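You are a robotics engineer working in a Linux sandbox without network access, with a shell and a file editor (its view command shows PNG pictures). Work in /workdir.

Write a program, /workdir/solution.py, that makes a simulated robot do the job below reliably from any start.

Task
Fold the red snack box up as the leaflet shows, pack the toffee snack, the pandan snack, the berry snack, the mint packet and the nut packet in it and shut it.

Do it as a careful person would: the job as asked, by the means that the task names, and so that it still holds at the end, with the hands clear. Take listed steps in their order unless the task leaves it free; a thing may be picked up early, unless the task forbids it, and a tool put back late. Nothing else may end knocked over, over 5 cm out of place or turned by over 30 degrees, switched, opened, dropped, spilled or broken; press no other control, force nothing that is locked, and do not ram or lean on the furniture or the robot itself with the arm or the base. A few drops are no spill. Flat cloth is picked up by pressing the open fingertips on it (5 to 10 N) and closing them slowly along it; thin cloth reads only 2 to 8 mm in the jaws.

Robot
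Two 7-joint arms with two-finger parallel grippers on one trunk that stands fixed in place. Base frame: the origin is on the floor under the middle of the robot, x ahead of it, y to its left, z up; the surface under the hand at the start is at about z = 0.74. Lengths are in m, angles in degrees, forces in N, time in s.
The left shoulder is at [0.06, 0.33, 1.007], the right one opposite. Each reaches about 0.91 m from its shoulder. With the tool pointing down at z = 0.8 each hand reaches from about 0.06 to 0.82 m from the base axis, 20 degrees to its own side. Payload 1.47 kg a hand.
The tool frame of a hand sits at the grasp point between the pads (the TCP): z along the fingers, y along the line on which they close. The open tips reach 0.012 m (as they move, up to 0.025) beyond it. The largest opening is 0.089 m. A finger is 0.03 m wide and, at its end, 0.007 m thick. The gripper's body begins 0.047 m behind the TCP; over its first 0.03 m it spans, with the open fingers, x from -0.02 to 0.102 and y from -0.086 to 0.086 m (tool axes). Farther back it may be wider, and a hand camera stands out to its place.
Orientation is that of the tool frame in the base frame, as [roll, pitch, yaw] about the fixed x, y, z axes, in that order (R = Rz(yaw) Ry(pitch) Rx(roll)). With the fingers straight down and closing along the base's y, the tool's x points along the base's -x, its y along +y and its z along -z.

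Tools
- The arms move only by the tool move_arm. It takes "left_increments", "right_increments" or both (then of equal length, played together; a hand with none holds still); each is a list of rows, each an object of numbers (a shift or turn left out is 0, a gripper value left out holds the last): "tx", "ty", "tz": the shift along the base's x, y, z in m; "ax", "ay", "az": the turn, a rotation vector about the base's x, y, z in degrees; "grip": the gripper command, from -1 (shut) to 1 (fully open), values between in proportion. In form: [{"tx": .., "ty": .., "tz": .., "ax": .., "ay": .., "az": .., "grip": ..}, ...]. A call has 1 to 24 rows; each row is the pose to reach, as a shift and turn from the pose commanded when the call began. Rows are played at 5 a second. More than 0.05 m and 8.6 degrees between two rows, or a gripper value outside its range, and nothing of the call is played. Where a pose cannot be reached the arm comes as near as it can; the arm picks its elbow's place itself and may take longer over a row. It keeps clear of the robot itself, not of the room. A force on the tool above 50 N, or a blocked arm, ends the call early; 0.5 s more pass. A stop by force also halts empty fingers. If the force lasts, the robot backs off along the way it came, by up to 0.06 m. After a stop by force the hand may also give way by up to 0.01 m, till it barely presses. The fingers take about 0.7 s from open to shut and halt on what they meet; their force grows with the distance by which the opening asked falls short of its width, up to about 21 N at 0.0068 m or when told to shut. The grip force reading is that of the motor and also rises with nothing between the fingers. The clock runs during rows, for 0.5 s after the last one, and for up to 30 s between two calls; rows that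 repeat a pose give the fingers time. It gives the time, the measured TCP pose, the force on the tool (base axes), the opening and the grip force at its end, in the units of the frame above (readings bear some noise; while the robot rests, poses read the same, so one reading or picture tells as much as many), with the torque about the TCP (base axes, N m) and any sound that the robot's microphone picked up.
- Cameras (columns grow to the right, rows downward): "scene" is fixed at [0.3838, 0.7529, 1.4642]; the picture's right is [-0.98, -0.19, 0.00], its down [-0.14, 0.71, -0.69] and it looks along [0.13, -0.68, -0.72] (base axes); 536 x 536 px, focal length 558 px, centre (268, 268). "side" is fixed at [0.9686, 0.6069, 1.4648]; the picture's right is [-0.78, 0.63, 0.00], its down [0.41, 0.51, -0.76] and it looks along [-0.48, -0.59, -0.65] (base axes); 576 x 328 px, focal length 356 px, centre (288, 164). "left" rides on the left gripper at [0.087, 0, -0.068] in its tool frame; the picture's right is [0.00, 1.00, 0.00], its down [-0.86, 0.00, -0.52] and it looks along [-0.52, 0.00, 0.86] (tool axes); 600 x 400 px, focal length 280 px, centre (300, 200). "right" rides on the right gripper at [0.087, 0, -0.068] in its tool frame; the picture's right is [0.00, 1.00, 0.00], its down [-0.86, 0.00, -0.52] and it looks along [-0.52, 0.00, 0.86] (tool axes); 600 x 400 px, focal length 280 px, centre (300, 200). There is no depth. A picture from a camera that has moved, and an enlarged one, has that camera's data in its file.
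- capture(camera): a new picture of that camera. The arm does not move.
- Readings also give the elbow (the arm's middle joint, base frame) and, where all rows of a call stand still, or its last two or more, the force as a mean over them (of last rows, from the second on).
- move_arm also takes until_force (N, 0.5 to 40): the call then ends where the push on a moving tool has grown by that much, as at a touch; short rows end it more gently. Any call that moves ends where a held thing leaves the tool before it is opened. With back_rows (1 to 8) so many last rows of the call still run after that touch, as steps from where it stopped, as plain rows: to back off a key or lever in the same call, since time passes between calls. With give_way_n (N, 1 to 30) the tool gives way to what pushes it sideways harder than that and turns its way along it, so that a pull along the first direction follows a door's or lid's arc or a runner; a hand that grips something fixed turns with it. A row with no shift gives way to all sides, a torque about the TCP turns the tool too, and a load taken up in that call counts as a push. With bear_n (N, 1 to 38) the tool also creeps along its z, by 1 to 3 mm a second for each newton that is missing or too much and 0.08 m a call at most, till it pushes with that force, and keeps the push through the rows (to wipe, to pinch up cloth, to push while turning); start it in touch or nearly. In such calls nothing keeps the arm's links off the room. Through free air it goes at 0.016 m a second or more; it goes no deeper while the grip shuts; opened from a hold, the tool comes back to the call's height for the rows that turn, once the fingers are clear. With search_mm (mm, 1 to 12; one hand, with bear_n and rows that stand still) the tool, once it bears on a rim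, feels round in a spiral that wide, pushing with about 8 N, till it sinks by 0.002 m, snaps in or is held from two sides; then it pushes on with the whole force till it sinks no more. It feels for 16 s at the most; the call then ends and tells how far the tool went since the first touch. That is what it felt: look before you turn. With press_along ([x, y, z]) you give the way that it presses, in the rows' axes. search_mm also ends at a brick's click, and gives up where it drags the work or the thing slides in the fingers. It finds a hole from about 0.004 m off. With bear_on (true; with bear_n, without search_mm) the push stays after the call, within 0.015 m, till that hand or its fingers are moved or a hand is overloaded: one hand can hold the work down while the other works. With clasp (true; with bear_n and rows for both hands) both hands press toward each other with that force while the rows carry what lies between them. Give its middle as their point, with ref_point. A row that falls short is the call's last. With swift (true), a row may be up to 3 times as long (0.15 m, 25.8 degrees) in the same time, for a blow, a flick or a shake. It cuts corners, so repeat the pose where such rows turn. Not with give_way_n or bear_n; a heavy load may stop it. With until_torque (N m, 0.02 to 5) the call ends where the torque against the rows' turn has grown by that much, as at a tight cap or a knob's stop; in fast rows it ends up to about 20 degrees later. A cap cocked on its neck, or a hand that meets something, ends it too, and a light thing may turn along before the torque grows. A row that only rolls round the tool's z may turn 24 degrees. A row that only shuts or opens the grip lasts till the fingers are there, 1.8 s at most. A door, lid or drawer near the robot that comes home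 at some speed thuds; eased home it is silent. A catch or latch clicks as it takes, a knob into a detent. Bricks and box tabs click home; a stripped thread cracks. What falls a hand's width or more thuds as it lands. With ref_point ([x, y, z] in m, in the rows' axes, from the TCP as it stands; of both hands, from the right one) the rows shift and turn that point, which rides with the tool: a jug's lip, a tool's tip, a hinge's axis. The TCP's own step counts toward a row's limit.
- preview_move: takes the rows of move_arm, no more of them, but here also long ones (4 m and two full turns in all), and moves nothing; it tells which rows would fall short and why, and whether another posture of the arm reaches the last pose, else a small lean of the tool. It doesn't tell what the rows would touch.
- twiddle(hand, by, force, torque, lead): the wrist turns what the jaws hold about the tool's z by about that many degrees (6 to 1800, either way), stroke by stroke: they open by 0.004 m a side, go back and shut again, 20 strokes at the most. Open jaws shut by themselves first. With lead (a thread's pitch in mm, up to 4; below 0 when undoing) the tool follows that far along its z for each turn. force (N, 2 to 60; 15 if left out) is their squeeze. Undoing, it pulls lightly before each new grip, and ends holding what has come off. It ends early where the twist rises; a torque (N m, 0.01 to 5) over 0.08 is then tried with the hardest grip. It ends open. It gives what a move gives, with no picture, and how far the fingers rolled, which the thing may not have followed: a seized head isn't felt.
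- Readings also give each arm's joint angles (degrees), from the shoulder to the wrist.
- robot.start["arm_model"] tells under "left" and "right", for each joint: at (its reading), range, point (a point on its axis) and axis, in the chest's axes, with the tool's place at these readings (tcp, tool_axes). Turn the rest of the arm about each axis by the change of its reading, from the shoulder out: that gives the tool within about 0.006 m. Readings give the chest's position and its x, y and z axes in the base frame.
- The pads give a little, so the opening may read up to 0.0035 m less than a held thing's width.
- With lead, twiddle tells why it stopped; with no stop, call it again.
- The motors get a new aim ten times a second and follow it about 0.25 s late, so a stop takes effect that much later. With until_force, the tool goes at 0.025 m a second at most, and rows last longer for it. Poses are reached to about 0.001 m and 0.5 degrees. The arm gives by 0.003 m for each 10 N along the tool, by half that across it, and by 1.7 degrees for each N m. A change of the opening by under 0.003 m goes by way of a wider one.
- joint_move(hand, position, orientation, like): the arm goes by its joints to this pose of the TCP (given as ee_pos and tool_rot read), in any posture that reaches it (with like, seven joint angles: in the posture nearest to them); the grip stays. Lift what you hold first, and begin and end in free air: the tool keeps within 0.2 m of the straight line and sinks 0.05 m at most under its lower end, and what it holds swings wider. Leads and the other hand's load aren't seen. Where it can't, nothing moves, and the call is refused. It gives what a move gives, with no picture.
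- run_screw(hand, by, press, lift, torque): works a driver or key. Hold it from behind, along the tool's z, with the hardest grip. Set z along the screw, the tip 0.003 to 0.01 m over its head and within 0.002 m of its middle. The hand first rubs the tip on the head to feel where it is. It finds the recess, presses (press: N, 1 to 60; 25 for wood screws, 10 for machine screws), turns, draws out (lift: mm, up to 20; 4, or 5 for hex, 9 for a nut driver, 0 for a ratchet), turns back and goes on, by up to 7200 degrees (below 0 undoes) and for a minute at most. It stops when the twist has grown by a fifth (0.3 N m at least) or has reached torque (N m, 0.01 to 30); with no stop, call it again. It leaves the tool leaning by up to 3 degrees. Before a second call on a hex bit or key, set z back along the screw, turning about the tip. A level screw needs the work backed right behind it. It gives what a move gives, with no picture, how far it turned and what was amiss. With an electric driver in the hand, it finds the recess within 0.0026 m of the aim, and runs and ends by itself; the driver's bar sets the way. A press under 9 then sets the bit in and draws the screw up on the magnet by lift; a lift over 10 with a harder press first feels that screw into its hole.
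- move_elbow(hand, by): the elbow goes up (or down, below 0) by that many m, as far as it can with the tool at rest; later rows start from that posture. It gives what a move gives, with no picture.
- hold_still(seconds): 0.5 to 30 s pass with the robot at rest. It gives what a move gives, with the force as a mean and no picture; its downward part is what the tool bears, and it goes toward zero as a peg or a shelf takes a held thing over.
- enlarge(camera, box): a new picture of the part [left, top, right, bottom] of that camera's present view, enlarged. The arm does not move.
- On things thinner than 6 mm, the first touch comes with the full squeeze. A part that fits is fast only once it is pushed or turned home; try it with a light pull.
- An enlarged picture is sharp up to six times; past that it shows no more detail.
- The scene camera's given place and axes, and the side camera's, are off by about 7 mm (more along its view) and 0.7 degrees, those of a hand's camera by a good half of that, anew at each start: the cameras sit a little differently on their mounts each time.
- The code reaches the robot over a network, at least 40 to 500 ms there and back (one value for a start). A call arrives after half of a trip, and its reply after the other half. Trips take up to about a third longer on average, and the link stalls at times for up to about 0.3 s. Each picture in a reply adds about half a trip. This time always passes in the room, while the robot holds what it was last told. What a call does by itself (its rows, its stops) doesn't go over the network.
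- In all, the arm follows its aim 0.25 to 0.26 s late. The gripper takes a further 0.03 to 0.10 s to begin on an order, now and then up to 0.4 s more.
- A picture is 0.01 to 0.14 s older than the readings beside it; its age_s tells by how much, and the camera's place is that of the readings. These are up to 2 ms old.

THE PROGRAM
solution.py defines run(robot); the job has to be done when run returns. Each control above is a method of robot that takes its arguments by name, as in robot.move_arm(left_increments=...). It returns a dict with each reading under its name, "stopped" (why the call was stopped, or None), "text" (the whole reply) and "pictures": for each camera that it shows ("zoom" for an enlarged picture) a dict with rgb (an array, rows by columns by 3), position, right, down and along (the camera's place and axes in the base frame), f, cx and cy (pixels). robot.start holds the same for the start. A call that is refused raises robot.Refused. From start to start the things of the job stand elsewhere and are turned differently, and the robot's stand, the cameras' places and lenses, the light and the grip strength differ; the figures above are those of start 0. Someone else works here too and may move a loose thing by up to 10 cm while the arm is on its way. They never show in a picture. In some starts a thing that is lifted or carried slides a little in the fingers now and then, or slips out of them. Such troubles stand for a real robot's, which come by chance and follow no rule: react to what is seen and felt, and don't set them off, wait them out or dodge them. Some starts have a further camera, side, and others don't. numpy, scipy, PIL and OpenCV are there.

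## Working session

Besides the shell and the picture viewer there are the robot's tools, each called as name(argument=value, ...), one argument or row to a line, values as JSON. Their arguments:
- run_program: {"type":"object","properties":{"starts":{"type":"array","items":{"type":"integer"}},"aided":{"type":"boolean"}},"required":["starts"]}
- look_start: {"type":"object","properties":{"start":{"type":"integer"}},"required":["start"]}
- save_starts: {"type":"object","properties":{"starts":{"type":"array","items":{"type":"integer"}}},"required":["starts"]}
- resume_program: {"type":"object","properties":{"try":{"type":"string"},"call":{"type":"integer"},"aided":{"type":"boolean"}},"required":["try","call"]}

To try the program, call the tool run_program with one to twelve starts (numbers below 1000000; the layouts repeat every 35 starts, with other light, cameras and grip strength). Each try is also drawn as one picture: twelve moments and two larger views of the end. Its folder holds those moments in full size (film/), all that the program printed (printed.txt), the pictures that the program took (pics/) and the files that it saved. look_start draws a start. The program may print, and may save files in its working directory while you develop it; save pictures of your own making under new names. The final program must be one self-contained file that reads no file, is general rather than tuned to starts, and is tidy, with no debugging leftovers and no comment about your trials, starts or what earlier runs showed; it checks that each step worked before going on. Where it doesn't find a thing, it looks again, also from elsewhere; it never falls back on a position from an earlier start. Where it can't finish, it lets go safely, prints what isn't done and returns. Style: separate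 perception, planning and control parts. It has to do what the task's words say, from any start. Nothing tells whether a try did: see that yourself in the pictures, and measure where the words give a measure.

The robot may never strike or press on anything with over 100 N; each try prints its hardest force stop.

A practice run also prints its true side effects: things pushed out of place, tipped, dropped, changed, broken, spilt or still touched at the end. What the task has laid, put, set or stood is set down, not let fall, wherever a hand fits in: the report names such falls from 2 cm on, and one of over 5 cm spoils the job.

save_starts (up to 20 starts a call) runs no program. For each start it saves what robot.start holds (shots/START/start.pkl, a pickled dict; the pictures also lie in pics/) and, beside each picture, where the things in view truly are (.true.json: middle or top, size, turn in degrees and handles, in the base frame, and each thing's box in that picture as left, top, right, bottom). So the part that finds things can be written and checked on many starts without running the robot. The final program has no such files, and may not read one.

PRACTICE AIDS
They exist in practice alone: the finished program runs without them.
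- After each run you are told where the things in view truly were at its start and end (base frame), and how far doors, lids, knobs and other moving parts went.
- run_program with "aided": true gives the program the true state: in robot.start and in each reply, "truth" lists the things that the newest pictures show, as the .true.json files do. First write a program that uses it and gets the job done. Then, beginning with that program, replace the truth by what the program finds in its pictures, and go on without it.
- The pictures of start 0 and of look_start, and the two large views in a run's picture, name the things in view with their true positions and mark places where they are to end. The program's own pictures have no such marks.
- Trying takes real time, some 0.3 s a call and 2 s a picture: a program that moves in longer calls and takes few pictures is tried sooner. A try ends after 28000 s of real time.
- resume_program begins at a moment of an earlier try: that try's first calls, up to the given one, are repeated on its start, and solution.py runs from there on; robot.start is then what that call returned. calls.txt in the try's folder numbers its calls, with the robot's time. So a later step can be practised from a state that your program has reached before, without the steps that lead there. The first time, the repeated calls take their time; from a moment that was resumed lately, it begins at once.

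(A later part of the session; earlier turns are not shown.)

```bash
cd /workdir && ls && wc -l src/*.py && cat src/a_common.py
```

```text
__pycache__
build.py
dev.py
exps.py
lay.py
lib.py
ortho.py
pics
prog.py
runs
sheet.py
shots
sm.py
solution.py
src
start0
t.py
tr.py
trq.sh
trr.sh
  232 src/a_common.py
  302 src/c_planning.py
  168 src/d_control.py
  333 src/e_job.py
 1035 total
"""Fold the red snack box as the leaflet shows, pack the five snacks and shut it.

Parts: geometry (the box, the hands), perception (pictures to poses), planning
(poses to paths), control (paths to robot calls) and the job that ties them together.
Lengths are in metres, angles in degrees and forces in newtons.
"""
import math
import re
from dataclasses import dataclass, field, replace

import cv2
import numpy as np
from scipy import ndimage, optimize
from scipy.spatial.transform import Rotation

# ----------------------------------------------------------------------------
# Geometry
# ----------------------------------------------------------------------------

MM = 0.001
UP = np.array([0.0, 0.0, 1.0])
HANDS = ("left", "right")
SIDE = {"left": 1, "right": -1}
SHOULDER = {"left": np.array([0.06, 0.33, 1.007]), "right": np.array([0.06, -0.33, 1.007])}
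TABLE = 0.74
WRIST_BEHIND_TCP = 0.247
FULL_OPENING = 0.089
FINGER_HALF_WIDTH = 0.015
CARD = 0.003


class Setback(Exception):
    """A step did not turn out as it should."""


def other(hand):
    return "right" if hand == "left" else "left"


def vec(*values):
    return np.array(values, float)


def unit(v):
    v = np.asarray(v, float)
    return v / np.linalg.norm(v)


def sin(angle):
    return math.sin(math.radians(angle))


def cos(angle):
    return math.cos(math.radians(angle))


def wrap(angle, period=360.0):
    return (angle + period / 2) % period - period / 2


def azimuth(v):
    return math.degrees(math.atan2(v[1], v[0]))


def level(angle):
    """The level unit vector with this azimuth."""
    return vec(cos(angle), sin(angle), 0)


def rotation(rotvec):
    return Rotation.from_rotvec(np.asarray(rotvec, float), degrees=True).as_matrix()


def tip_length(opening):
    """How far the fingertips reach beyond the TCP; they swing on parallel links."""
    return math.sqrt(0.055 ** 2 - (opening / 2 - 0.009) ** 2) - 0.030


TIP = vec(0, 0, tip_length(0))
FRONT_CORNER = TIP + vec(FINGER_HALF_WIDTH, 0, 0)  # on the camera's side
BACK_CORNER = TIP - vec(FINGER_HALF_WIDTH, 0, 0)


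@dataclass(frozen=True)
class Pose:
    """A hand's pose: its TCP, the azimuth of its camera's side, and how its back leans.

    The lean is a level vector whose length is the angle from the vertical.
    """
    position: np.ndarray
    heading: float
    lean: np.ndarray = field(default_factory=lambda: np.zeros(3))

    @classmethod
    def at(cls, point, heading, lean=(0, 0, 0), part=TIP):
        """The pose that brings a part of the hand (tool axes) to a point."""
        pose = cls(np.zeros(3), heading, np.asarray(lean, float))
        return replace(pose, position=point - pose.axes @ part)

    @classmethod
    def from_reading(cls, position, roll_pitch_yaw):
        axes = Rotation.from_euler("xyz", roll_pitch_yaw, degrees=True).as_matrix()
        back = -axes[:, 2]
        lean = level(azimuth(back)) * math.degrees(math.acos(min(1.0, back[2])))
        upright = rotation(np.cross(lean, UP)) @ axes
        return cls(np.array(position, float), azimuth(upright[:, 0]), lean)

    @property
    def axes(self):
        return rotation(np.cross(UP, self.lean)) @ rotation(UP * self.heading) @ np.diag([1.0, -1.0, -1.0])

    @property
    def wrist(self):
        return self.point(vec(0, 0, -WRIST_BEHIND_TCP))

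    def point(self, part=TIP):
        return self.position + self.axes @ part

    def shifted(self, shift):
        return replace(self, position=self.position + shift)

    def raised_to(self, height):
        """The same pose, with the fingertips at least at this height."""
        return self.shifted(UP * max(0.0, height - self.point()[2]))

    def towards(self, other, share):
        return Pose(self.position + (other.position - self.position) * share,
                    self.heading + (other.heading - self.heading) * share,
                    self.lean + (other.lean - self.lean) * share)


def mirrored(outline):
    return [(-x, y) for x, y in outline]


def symmetric(half):
    return half + mirrored(half[::-1])


@dataclass(frozen=True)
class Panel:
    """A panel of the flat blank, in mm: its outline, a point on its crease and the way out from it."""
    parent: str
    crease: tuple
    out: tuple
    outline: list

    @property
    def length(self):
        return max(np.dot(np.subtract(p, self.crease), self.out) for p in self.outline) * MM


def blank_panels():
    """The blank's panels, each after its parent. x runs away from the robot, y towards the lid."""
    side = [(91.5, -78.3), (144.5, -78.3), (144.5, 78.3), (91.5, 78.3)]
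    ear = [(94.5, 78.3), (143, 78.3), (143, 119), (132.5, 138.5), (94.5, 138.5)]
    wing = [(87, 142.5), (103, 149), (113, 160), (131.5, 191), (131.5, 265), (87, 281)]
    panels = {
        "base": Panel(None, (0, 0), (0, 1), symmetric([(91.5, -81.5), (91.5, 81.5)])),
        "front wall": Panel("base", (0, -81.5), (0, -1), symmetric([(91.5, -134.5), (91.5, -81.5)])),
        "wall top": Panel("front wall", (0, -134.5), (0, -1), symmetric([(91.5, -141.4), (91.5, -134.5)])),
        "inner wall": Panel("wall top", (0, -141.4), (0, -1), symmetric([(87.5, -193), (87.5, -141.4)])),
        "back wall": Panel("base", (0, 81.5), (0, 1), symmetric([(91.5, 81.5), (91.5, 134.6)])),
        "lid": Panel("back wall", (0, 134.6), (0, 1), symmetric([(87, 134.6), (87, 287.5)])),
        "flap": Panel("lid", (0, 287.5), (0, 1), symmetric([(82, 287.5), (71, 333)])),
    }
    for name, s in (("near", -1), ("far", 1)):
        panels[f"{name} side"] = Panel("base", (91.5 * s, 0), (s, 0), [(x * s, y) for x, y in side])
        panels[f"{name} wing"] = Panel("lid", (87 * s, 225), (s, 0), [(x * s, y) for x, y in wing])
        for end, e in (("front", -1), ("back", 1)):
            panels[f"{name} {end} ear"] = Panel(f"{name} side", (118 * s, 78.3 * e), (0, e),
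                                                [(x * s, y * e) for x, y in ear])
    return panels


PANELS = blank_panels()


@dataclass(frozen=True)
class Box:
    """The box: the middle of its base on the table, its turn, and how far each crease is folded.

    Its x axis points away from the robot and its y axis to the lid, which lies on the
    robot's left (lid_side 1) or right (lid_side -1).
    """
    centre: np.ndarray
    yaw: float
    lid_side: int
    folds: dict = field(default_factory=dict)

    def way(self, x, y, z=0.0):
        return level(self.yaw) * x + level(self.yaw + 90) * (y * self.lid_side) + UP * z

    def place(self, x, y, z=0.0):
        """The point with these box coordinates, given in mm."""
        return self.centre + self.way(x, y, z) * MM

    def coordinates(self, point):
        """The box coordinates of a point, in mm."""
        return np.array([(point - self.centre) @ self.way(*axis) for axis in np.eye(3)]) / MM

    def heading(self, x, y):
        return azimuth(self.way(x, y))

    def folded(self, folds):
        return replace(self, folds={**self.folds, **folds})

    @property
    def lid_hand(self):
        return "left" if self.lid_side > 0 else "right"

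    @property
    def front_hand(self):
        return "right" if self.lid_side > 0 else "left"


@dataclass(frozen=True)
class Snack:
    """A snack: its size (length, width, height), the middle of its underside and its length's azimuth."""
    name: str
    size: tuple
    centre: np.ndarray = None
    yaw: float = 0.0


SNACKS = (
    Snack("toffee snack", (0.100, 0.038, 0.018)),
    Snack("pandan snack", (0.100, 0.038, 0.018)),
    Snack("berry snack", (0.100, 0.038, 0.018)),
    Snack("mint packet", (0.055, 0.040, 0.018)),
    Snack("nut packet", (0.055, 0.040, 0.020)),
)
```

```bash
cd /workdir && cat src/c_planning.py
```

```text
# ----------------------------------------------------------------------------
# Planning
# ----------------------------------------------------------------------------

CLEAR_HEIGHT = 0.085
LONGEST_REACH = 0.70


def reach(hand, pose):
    return np.linalg.norm(pose.wrist - SHOULDER[hand])


def working_place(box, edge, snacks):
    """Where both hands reach all creases: square to the table's edge, the near panels overhanging it.

    Of such places, the one is taken that has the fewest snacks in its way, and then the nearest.
    """
    x = np.clip(0.47, edge + 0.055, edge + 0.095)
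    offsets = np.linspace(np.interp(x, [0.475, 0.52, 0.565], [0.0, 0.05, 0.13]), 0.135, 10)
    places = [replace(box, centre=vec(x, -y * box.lid_side, TABLE), yaw=0.0) for y in offsets]
    return min(places, key=lambda place: (sum(in_the_way(snack, box, place, 0.012) for snack in snacks),
                                          np.linalg.norm(place.centre - box.centre)))


def eased(hand, pose):
    """The pose, leant about the fingertips if its wrist would be too far from the shoulder."""
    offset = (pose.wrist - SHOULDER[hand]) * vec(1, 1, 0)
    excess = np.linalg.norm(offset) - LONGEST_REACH
    if excess <= 0:
        return pose
    lean = pose.lean - unit(offset) * math.degrees(excess / (WRIST_BEHIND_TCP + TIP[2]))
    return Pose.at(pose.point(), pose.heading, lean)


def routes_apart(starts, goals, height):
    """Routes for both hands: up, out to their own sides, round to the new attitude, in and down."""
    middle = np.mean([goal.position[1] for goal in goals.values()])
    routes = {}
    for hand, side in SIDE.items():
        start, goal = starts[hand].raised_to(height), goals[hand].raised_to(height)
        out = lambda pose: pose.shifted(vec(0, side * max(0.0, 0.16 - side * (pose.position[1] - middle)), 0))
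        routes[hand] = [start, out(start), out(goal), goal, goals[hand]]
    return routes


def holding_pose(box, hand, x, y, lean, opening):
    """Spread fingertips on the card at box coordinates; the hand faces and leans to its own side."""
    way = box.way(0, 1 if hand == box.lid_hand else -1)
    corner = vec(FINGER_HALF_WIDTH if lean else 0, 0, tip_length(opening))
    return Pose.at(box.place(x, y, 3), azimuth(way), way * lean, corner)


def blank_in_place(box, goal, edge):
    """Whether the blank is near its goal, with its base on the table and its near side and wing beyond the edge."""
    miss = np.abs(box.centre - goal.centre)
    return (miss[0] < 0.015 and miss[1] < 0.015 and abs(box.yaw) < 3.0
            and all(0.047 < box.place(0, y)[0] - edge < 0.106 for y in (0, 225)))


def dragging_strokes(box, goal):
    """For each hand, a stroke that draws its end of the blank towards the goal.

    The card follows by about three quarters, so the stroke starts off the middle and goes too far.
    A hand that has little way to go presses lightly, to let the card turn under it.
    """
    spots = {box.lid_hand: 200, box.front_hand: -105}
    shifts = {hand: goal.place(0, y) - box.place(0, y) for hand, y in spots.items()}
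    longest = max(np.linalg.norm(shift) for shift in shifts.values())
    scale = min(1.3 + 0.005 / longest, 1 + 0.035 / longest, 0.16 / longest)
    strokes = {}
    for hand, y in spots.items():
        heading = box.heading(0, y)
        start = box.place(0, y, 3) - shifts[hand] * scale * 0.12
        depth = UP * np.interp(np.linalg.norm(shifts[hand]), [0, longest], [0.002, 0.008])
        points = start + UP * 0.003, start - depth, start - depth + shifts[hand] * scale
        strokes[hand] = [Pose.at(point, heading) for point in points]
    return strokes


@dataclass(frozen=True)
class Crease:
    """A level crease, and the shut fingers that work its panel in the upright plane across it."""
    origin: np.ndarray
    out: np.ndarray
    length: float

    @classmethod
    def of(cls, box, name, along=0.0, length=None):
        """The crease of a panel, so many mm along it; a longer length takes the panels beyond it along."""
        panel = PANELS[name]
        origin = box.place(*np.add(panel.crease, np.abs(panel.out[::-1]) * along))
        return cls(origin, box.way(*panel.out), length or panel.length)

    def finger(self, out, up, lean=0.0):
        """The fingers with their narrow side to the crease and that side's corner at a place in the plane."""
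        return Pose.at(self.origin + self.out * out + UP * up, azimuth(self.out), self.out * lean, BACK_CORNER)

    def coordinates(self, pose):
        offset = pose.point(BACK_CORNER) - self.origin
        return offset @ self.out, offset[2]

    @staticmethod
    def underside(angle, radius):
        return radius * cos(angle) + CARD / 2 * sin(angle), radius * sin(angle) + CARD / 2 * (1 - cos(angle))

    def on_face(self, angle, radius, lean=0.0):
        """The fingertip's corner on the outer face of the panel, folded by an angle."""
        return self.finger(*self.underside(angle, radius), lean)


def steps(first, last, step):
    """Evenly spaced values after the first, up to the last."""
    return np.linspace(first, last, max(1, math.ceil(abs(last - first) / step)) + 1)[1:]


def scooping_path(crease, radius, lean):
    """From below the edge of a panel that overhangs the table, till the fingertip bears on its face."""
    path = []
    for angle in [0, *steps(0, 90 - lean, 5)]:
        depth = np.interp(angle, [0, 90 - lean], [0.026, crease.length - radius])
        push = np.interp(angle, [10, 35], [0.004, 0])
        out, up = crease.underside(angle, crease.length)
        path.append(crease.finger(out - push - depth * sin(lean), up - depth * cos(lean), lean))
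    return path


def prising_path(crease, start, end_angle):
    """Up the arc of a panel's edge, slowly at first, from where the finger has met that edge."""
    path, travelled = [start] * 5, 0.0
    while travelled < crease.length * math.radians(end_angle):
        travelled += min(0.002 + 0.08 * travelled, 0.008)
        angle = math.degrees(travelled / crease.length)
        path.append(start.shifted(crease.length * (UP * sin(angle) - crease.out * (1 - cos(angle)))))
    return path


def rearing_path(crease, radius):
    """A fresh hold on the edge of a panel that now stands off the table, and on up to its face."""
    path = [crease.finger(crease.length + 0.004, 0.012), crease.finger(crease.length + 0.004, 0.002)]
    for angle in [10, *steps(10, 55, 4)]:
        out, up = crease.underside(angle, crease.length)
        path.append(crease.finger(out - np.interp(angle, [40, 55], [0.0055, 0.003]), max(0.002, up - 0.009)))
    return path + [crease.on_face(80, radius)]


def ear_path(box, s, e, angles):
    """Poses of a finger on a circle about an ear's crease; 0 is in line with the side.

    The finger trails and rises, or it would tip the side inwards and dig the ear into the floor.
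    """
    return [Pose.at(box.place(s * (93 - 45 * sin(a)), e * (78.3 + 45 * cos(a)), np.interp(a, [-10, 90], [8, 18])),
                    box.heading(0, e), box.way(s * cos(a), e * sin(a)) * np.interp(a, [60, 110], [8, 0]))
            for a in angles]


def rolling_path(box):
    """Catch the raised front's free edge under the fingers' end and lead it round and down into the tray.

    Led so, the front wall stays short of the upright and leaves the ears where they are.
    """
    heading, out = box.heading(0, -1), box.way(0, -1)
    middle = [(-95, 100, 10), (-53, 100, 10), (-53, 100, -3), (-54, 95, -5), (-43, 83, -5), (-33, 70, 0)]
    corner = [(-41, 55, 8), (-41, 42, 8), (-48, 29, 5), (-61, 20, 0), (-72, 17, 0), (-74, 28, 0)]
    return ([Pose.at(box.place(0, y, z), heading, out * lean) for y, z, lean in middle]
            + [Pose.at(box.place(0, y, z), heading, out * lean, FRONT_CORNER)
               for y, z, lean in corner])


def locking_pose(box, y, z, lean):
    """Shut fingers inside the front: one's back bears on the inner wall, its joint (at y, z) on the wall top."""
    return Pose.at(box.place(0, y, z), box.heading(1, 0), box.way(0, 1) * lean, TIP - vec(0, 0, 0.043))


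def hoisting_path(crease, angles, depth, push):
    """Along the arc of a long panel's edge, with the fingertip some depth below it and pushed against it."""
    return [crease.finger(crease.length * cos(angle) - np.interp(angle, [45, 65], [push, 0]),
                          crease.length * sin(angle) - depth, -1) for angle in angles]


def arc_angles(crease, first, last):
    """Angles for rows along an edge's arc, in small steps while the edge is near the table."""
    angles = [first]
    while angles[-1] < last:
        height = crease.length * math.radians(angles[-1])
        angles.append(min(last, angles[-1] + math.degrees(min(0.0013 + 0.35 * height, 0.011) / crease.length)))
    return angles


def rocking_path(box, hand, y, lean, opening, first):
    """The holding pose for a place on the lid, swung down about the back wall's crease from an angle."""
    flat = holding_pose(box, hand, 0, y, lean, opening)
    radius = (y + 28 - PANELS["back wall"].crease[1]) * MM
    return [flat.shifted(box.way(0, cos(angle) - 1, sin(angle)) * radius + UP * 0.003) for angle in [first, *steps(first, 0, 4)]]


def shutting_path(box, rest, first, last):
    """A finger behind the lid. It rears the back wall from its rest and then tips the lid from the upright."""
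    back = Crease.of(box, "back wall", length=0.206)
    hinge = replace(back, origin=back.origin + UP * 0.052, length=0.153)
    path = []
    if first < 90:
        for angle in [rest - 10, *steps(rest - 10, 84, 4)]:
            lean = np.interp(angle, [50, 85], [25, 0])
            depth = np.interp(angle, [rest, 84], [0.03, 0.024])
            path.append(back.finger(back.length * cos(angle) - depth * sin(lean),
                                    back.length * sin(angle) - depth * cos(lean), lean))
    for angle in steps(max(first, 90), last, 5):
        path.append(hinge.on_face(angle, np.interp(angle, [90, 150], [0.13, 0.115]), np.interp(angle, [110, 150], [0, 10])))
    return path


# -- snacks --

BLANK_OUTLINE = [(-145, -139), (-88, -193), (88, -193), (145, -139), (145, 265), (71, 333), (-71, 333), (-145, 265)]
WORK_AREA = [(-150, -150), (-60, -240), (60, -240), (160, -160), (190, -30), (190, 260), (60, 380), (-60, 380), (-150, 280)]
PACKING = ((32, 2, None), (-32, 2, None), (32, 2, 0), (-32, -28, 1), (-32, 32, 1))
GRASP_REACH = LONGEST_REACH + 0.03


def footprint(snack, size=None):
    length, width = size or snack.size[:2]
    along, across = level(snack.yaw) * length / 2, level(snack.yaw + 90) * width / 2
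    return np.array([snack.centre + a * along + b * across for a, b in ((1, 1), (1, -1), (-1, -1), (-1, 1))])


def finger_room(snack):
    return footprint(snack, (0.04, 0.09))


def hull(points):
    return cv2.convexHull(np.float32(points)[:, :2].copy())[:, 0]


def gap(first, second):
    """The width of the widest straight lane between two convex outlines; below 0 if they overlap."""
    first, second = first[:, :2], second[:, :2]
    sides = np.vstack([np.roll(first, 1, 0) - first, np.roll(second, 1, 0) - second])
    normals = sides[:, ::-1] * (1, -1) / np.linalg.norm(sides, axis=1, keepdims=True)
    a, b = first @ normals.T, second @ normals.T
    return np.maximum(a.min(0) - b.max(0), b.min(0) - a.max(0)).max()


def busy_areas(box, goal):
    """Where the blank slides along, and where the fingers will work round it."""
    swept = [each.place(*point) for each in (box, goal) for point in BLANK_OUTLINE]
    return [hull(swept), hull([goal.place(*point) for point in WORK_AREA])]


def in_the_way(snack, box, goal, margin):
    swept, worked = busy_areas(box, goal)
    return gap(footprint(snack), swept) < margin - 0.012 or gap(footprint(snack), worked) < margin


def distance_from_shoulder(hand, point):
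    return np.linalg.norm((point - SHOULDER[hand])[:2])


def nearer_hand(snack):
    return "left" if snack.centre[1] > 0 else "right"


def spare_places(hand, snack, areas, others, edge):
    """Places aside for a snack, the nearest first, with room round it for the fingers."""
    places = [replace(snack, centre=vec(x, y * SIDE[hand], TABLE), yaw=yaw)
              for x in np.arange(edge + 0.04, 0.8, 0.02) for y in np.arange(0.1, 0.7, 0.02) for yaw in (0, 90)]
    for place in sorted(places, key=lambda place: np.linalg.norm(place.centre - snack.centre)):
        outline = footprint(place)
        if (0.28 < distance_from_shoulder(hand, place.centre) < LONGEST_REACH
                and outline[:, 0].min() > edge + 0.015
                and all(gap(outline, area) > 0.015 for area in areas)
                and all(min(gap(outline, footprint(each)) - 0.015, gap(outline, finger_room(each)),
                            gap(finger_room(place), footprint(each))) > 0.005 for each in others)):
            yield place


def packed_place(box, index):
    """Where a snack belongs: two bars lie across the floor, and the other snacks on them."""
    x, y, below = PACKING[index]
    height = CARD + (0 if below is None else SNACKS[below].size[2])
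    return replace(SNACKS[index], centre=box.place(x, y) + UP * height, yaw=box.yaw + 90)


def grasping_pose(hand, snack):
    """The fingertips on both sides of a snack, just above what it lies on."""
    outward = azimuth(snack.centre - SHOULDER[hand])
    pose = eased(hand, Pose.at(snack.centre, outward + wrap(snack.yaw - outward, 180)))
    tip = vec(0, 0, tip_length(snack.size[1]))
    tilt = 0.03 * sin(np.linalg.norm(pose.lean))
    return Pose.at(snack.centre + UP * (0.004 + tilt), pose.heading, pose.lean, tip)


def drawing_stroke(hand, snack):
    """A stroke of a fingertip on top of a snack that draws it within easy reach."""
    outward = azimuth(snack.centre - SHOULDER[hand])
    way = distance_from_shoulder(hand, snack.centre) - LONGEST_REACH + 0.02
    start = snack.centre + UP * snack.size[2]
    lean = eased(hand, Pose.at(start + level(outward) * 0.03, outward)).lean
    return [Pose.at(point, outward, lean, BACK_CORNER) for point in (start, start - level(outward) * way)]


def parking_pose(hand):
    return Pose.at(vec(0.38, 0.42 * SIDE[hand], TABLE + 0.2), 45 * SIDE[hand])
```

```bash
cd /workdir && cat src/d_control.py
```

```text
# ----------------------------------------------------------------------------
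# Control
# ----------------------------------------------------------------------------

ROWS_PER_CALL = 24
FREE_STEP = 0.045
SINKING_STEP = 0.02
TURN_STEP = 8.0
STIFFNESS = 1600.0  # of an arm, in N/m


class Arms:
    """Plays paths of poses on the two arms and keeps their latest readings."""

    def __init__(self, robot):
        self.robot = robot
        self.reading = robot.start
        self.aim = {}
        self.carrying = False
        self.clicks = 0
        for hand in HANDS:
            self.sync(hand)

    def pose(self, hand):
        return Pose.from_reading(self.reading[f"{hand}_ee_pos"], self.reading[f"{hand}_tool_rot"])

    def force(self, hand):
        return np.array(self.reading[f"{hand}_wrist_force"])

    def opening(self, hand):
        return self.reading[f"{hand}_grip_width"]

    def sync(self, hand):
        """Take the measured pose as the aim, counting the heading as the wrist has wound it."""
        pose = self.pose(hand)
        wound = azimuth(pose.wrist - SHOULDER[hand]) + SIDE[hand] * self.reading[f"{hand}_joint angles"][6]
        self.aim[hand] = replace(pose, heading=wound + wrap(pose.heading - wound))

    def play(self, paths, step=FREE_STEP, **options):
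        """Play paths of equal length together; a point is a pose or a pair of pose and opening.

        Gives the reason for an early stop, or None.
        """
        rows = self._interpolate(paths, step)
        while any(rows.values()):
            batch = {hand: path[:ROWS_PER_CALL] for hand, path in rows.items()}
            increments = {f"{hand}_increments": [self._row(self.aim[hand], *point) for point in path]
                          for hand, path in batch.items()}
            self._take(self.robot.move_arm(**increments, **options))
            stopped = self.reading["stopped"]
            for hand, path in batch.items():
                self.aim[hand] = path[-1][0]
                if stopped:
                    self.sync(hand)
            played = ROWS_PER_CALL
            if stopped:
                if self.carrying or "held thing left" not in stopped:
                    return stopped
                # Open fingers that come off the card are taken for a lost hold.
                played = int(re.search(r"row (\d+)", stopped).group(1)) - 1
            rows = {hand: path[played:] for hand, path in rows.items()}
            if stopped:
                rows = self._interpolate(rows, step)
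        return None

    def move(self, paths, step=FREE_STEP, **options):
        """Play paths that must not be stopped."""
        stopped = self.play(paths, step, **options)
        if stopped:
            raise Setback(f"a move was stopped: {stopped}")

    def glide(self, paths, step=FREE_STEP, within=0.004):
        """Play paths that end in free air, and make sure that their ends are reached."""
        self.move(paths, step)
        for _ in range(3):
            goals = {hand: self.aim[hand] for hand in paths if self._off_aim(hand, within)}
            if not goals:
                return
            for hand in goals:
                self.sync(hand)
            self.move({hand: [goal] for hand, goal in goals.items()}, step)
        for hand in paths:
            if np.linalg.norm(self.pose(hand).position - self.aim[hand].position) > within + 0.004:
                self.sync(hand)
                raise Setback(f"the {hand} hand does not reach its place")

    def travel(self, goals, height, openings=None, within=0.004):
        """Go up to a height, across and down to the goals."""
        openings = openings or {}
        self.glide({hand: [self.aim[hand].raised_to(height), (goal.raised_to(height), openings.get(hand)), goal]
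                    for hand, goal in goals.items()}, within=within)

    def regroup(self, goals, height, openings):
        """Take both hands to new goals; they turn only while they are well apart."""
        routes = routes_apart(self.aim, goals, height)
        self.glide({hand: [route[0], *((pose, openings.get(hand)) for pose in route[1:])]
                    for hand, route in routes.items()})

    def nudge(self, hand, shift, step=FREE_STEP, **options):
        return self.play({hand: [self.aim[hand].shifted(shift)]}, step, **options)

    def stay(self, hand, rows, opening=None, **options):
        return self.play({hand: [(self.aim[hand], opening)] * rows}, **options)

    def wait(self, seconds):
        self._take(self.robot.hold_still(seconds=seconds))

    def press(self, hand, force):
        """Bear down on what lies just below the fingertips, by way of the arm's give."""
        # A pressing arm gives outwards, so the way leads a little towards the shoulder.
        way = 0.3 * level(azimuth(SHOULDER[hand] - self.aim[hand].position)) - UP
        depth = 0.5 * force / STIFFNESS
        self.move({hand: [self.aim[hand].shifted(way * (depth + 0.003))]}, 0.004)
        borne = self.force(hand)[2]
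        if borne < 0.2 * force:
            raise Setback(f"the {hand} hand finds nothing to press on")
        self.move({hand: [self.aim[hand].shifted(way * depth * min(2.0, force / borne - 1))]}, 0.004)

    def unpress(self, hand, rise=0.03):
        """Take the push off and lift the hand."""
        self.move({hand: [self.pose(hand), self.pose(hand).shifted(UP * rise)]}, 0.01)
        self.sync(hand)

    def _take(self, reading):
        self.reading = reading
        self.clicks += str(reading.get("heard")).count("click")

    def _off_aim(self, hand, within):
        pose, aim = self.pose(hand), self.aim[hand]
        return (np.linalg.norm(pose.position - aim.position) > within
                or np.linalg.norm(self._turn(pose, aim)) > 1.0)

    def _interpolate(self, paths, step):
        rows = {hand: [] for hand in paths}
        last = {hand: self.aim[hand] for hand in paths}
        for points in zip(*paths.values()):
            legs, count = {}, 1
            for hand, point in zip(paths, points):
                pose, opening = point if isinstance(point, tuple) else (point, None)
                pose = self._unwound(hand, pose, last[hand])
                turn = abs(pose.heading - last[hand].heading) + np.linalg.norm(pose.lean - last[hand].lean)
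                distance = np.linalg.norm(pose.position - last[hand].position)
                sinking = last[hand].position[2] - pose.position[2]
                count = max(count, math.ceil(max(distance / step, sinking / SINKING_STEP, turn / TURN_STEP) - 1e-6))
                legs[hand] = pose, opening
            for hand, (pose, opening) in legs.items():
                rows[hand] += [(last[hand].towards(pose, (i + 1) / count), opening) for i in range(count)]
                last[hand] = pose
        return rows

    @staticmethod
    def _unwound(hand, pose, before):
        """Count the heading so that the camera never swings past the shoulder, where the wrist's range ends."""
        if abs(wrap(pose.heading - before.heading)) < 1e-6:
            return replace(pose, heading=before.heading)
        outward = azimuth(pose.wrist - SHOULDER[hand])
        return replace(pose, heading=outward + wrap(pose.heading - outward))

    @staticmethod
    def _turn(start, end):
        return Rotation.from_matrix(end.axes @ start.axes.T).as_rotvec(degrees=True)

    def _row(self, start, pose, opening):
        values = [*(pose.position - start.position), *self._turn(start, pose)]
        row = dict(zip(("tx", "ty", "tz", "ax", "ay", "az"), map(float, values)))
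        if opening is not None:
            row["grip"] = float(np.clip(2 * opening / FULL_OPENING - 1, -1, 1))
        return row
```

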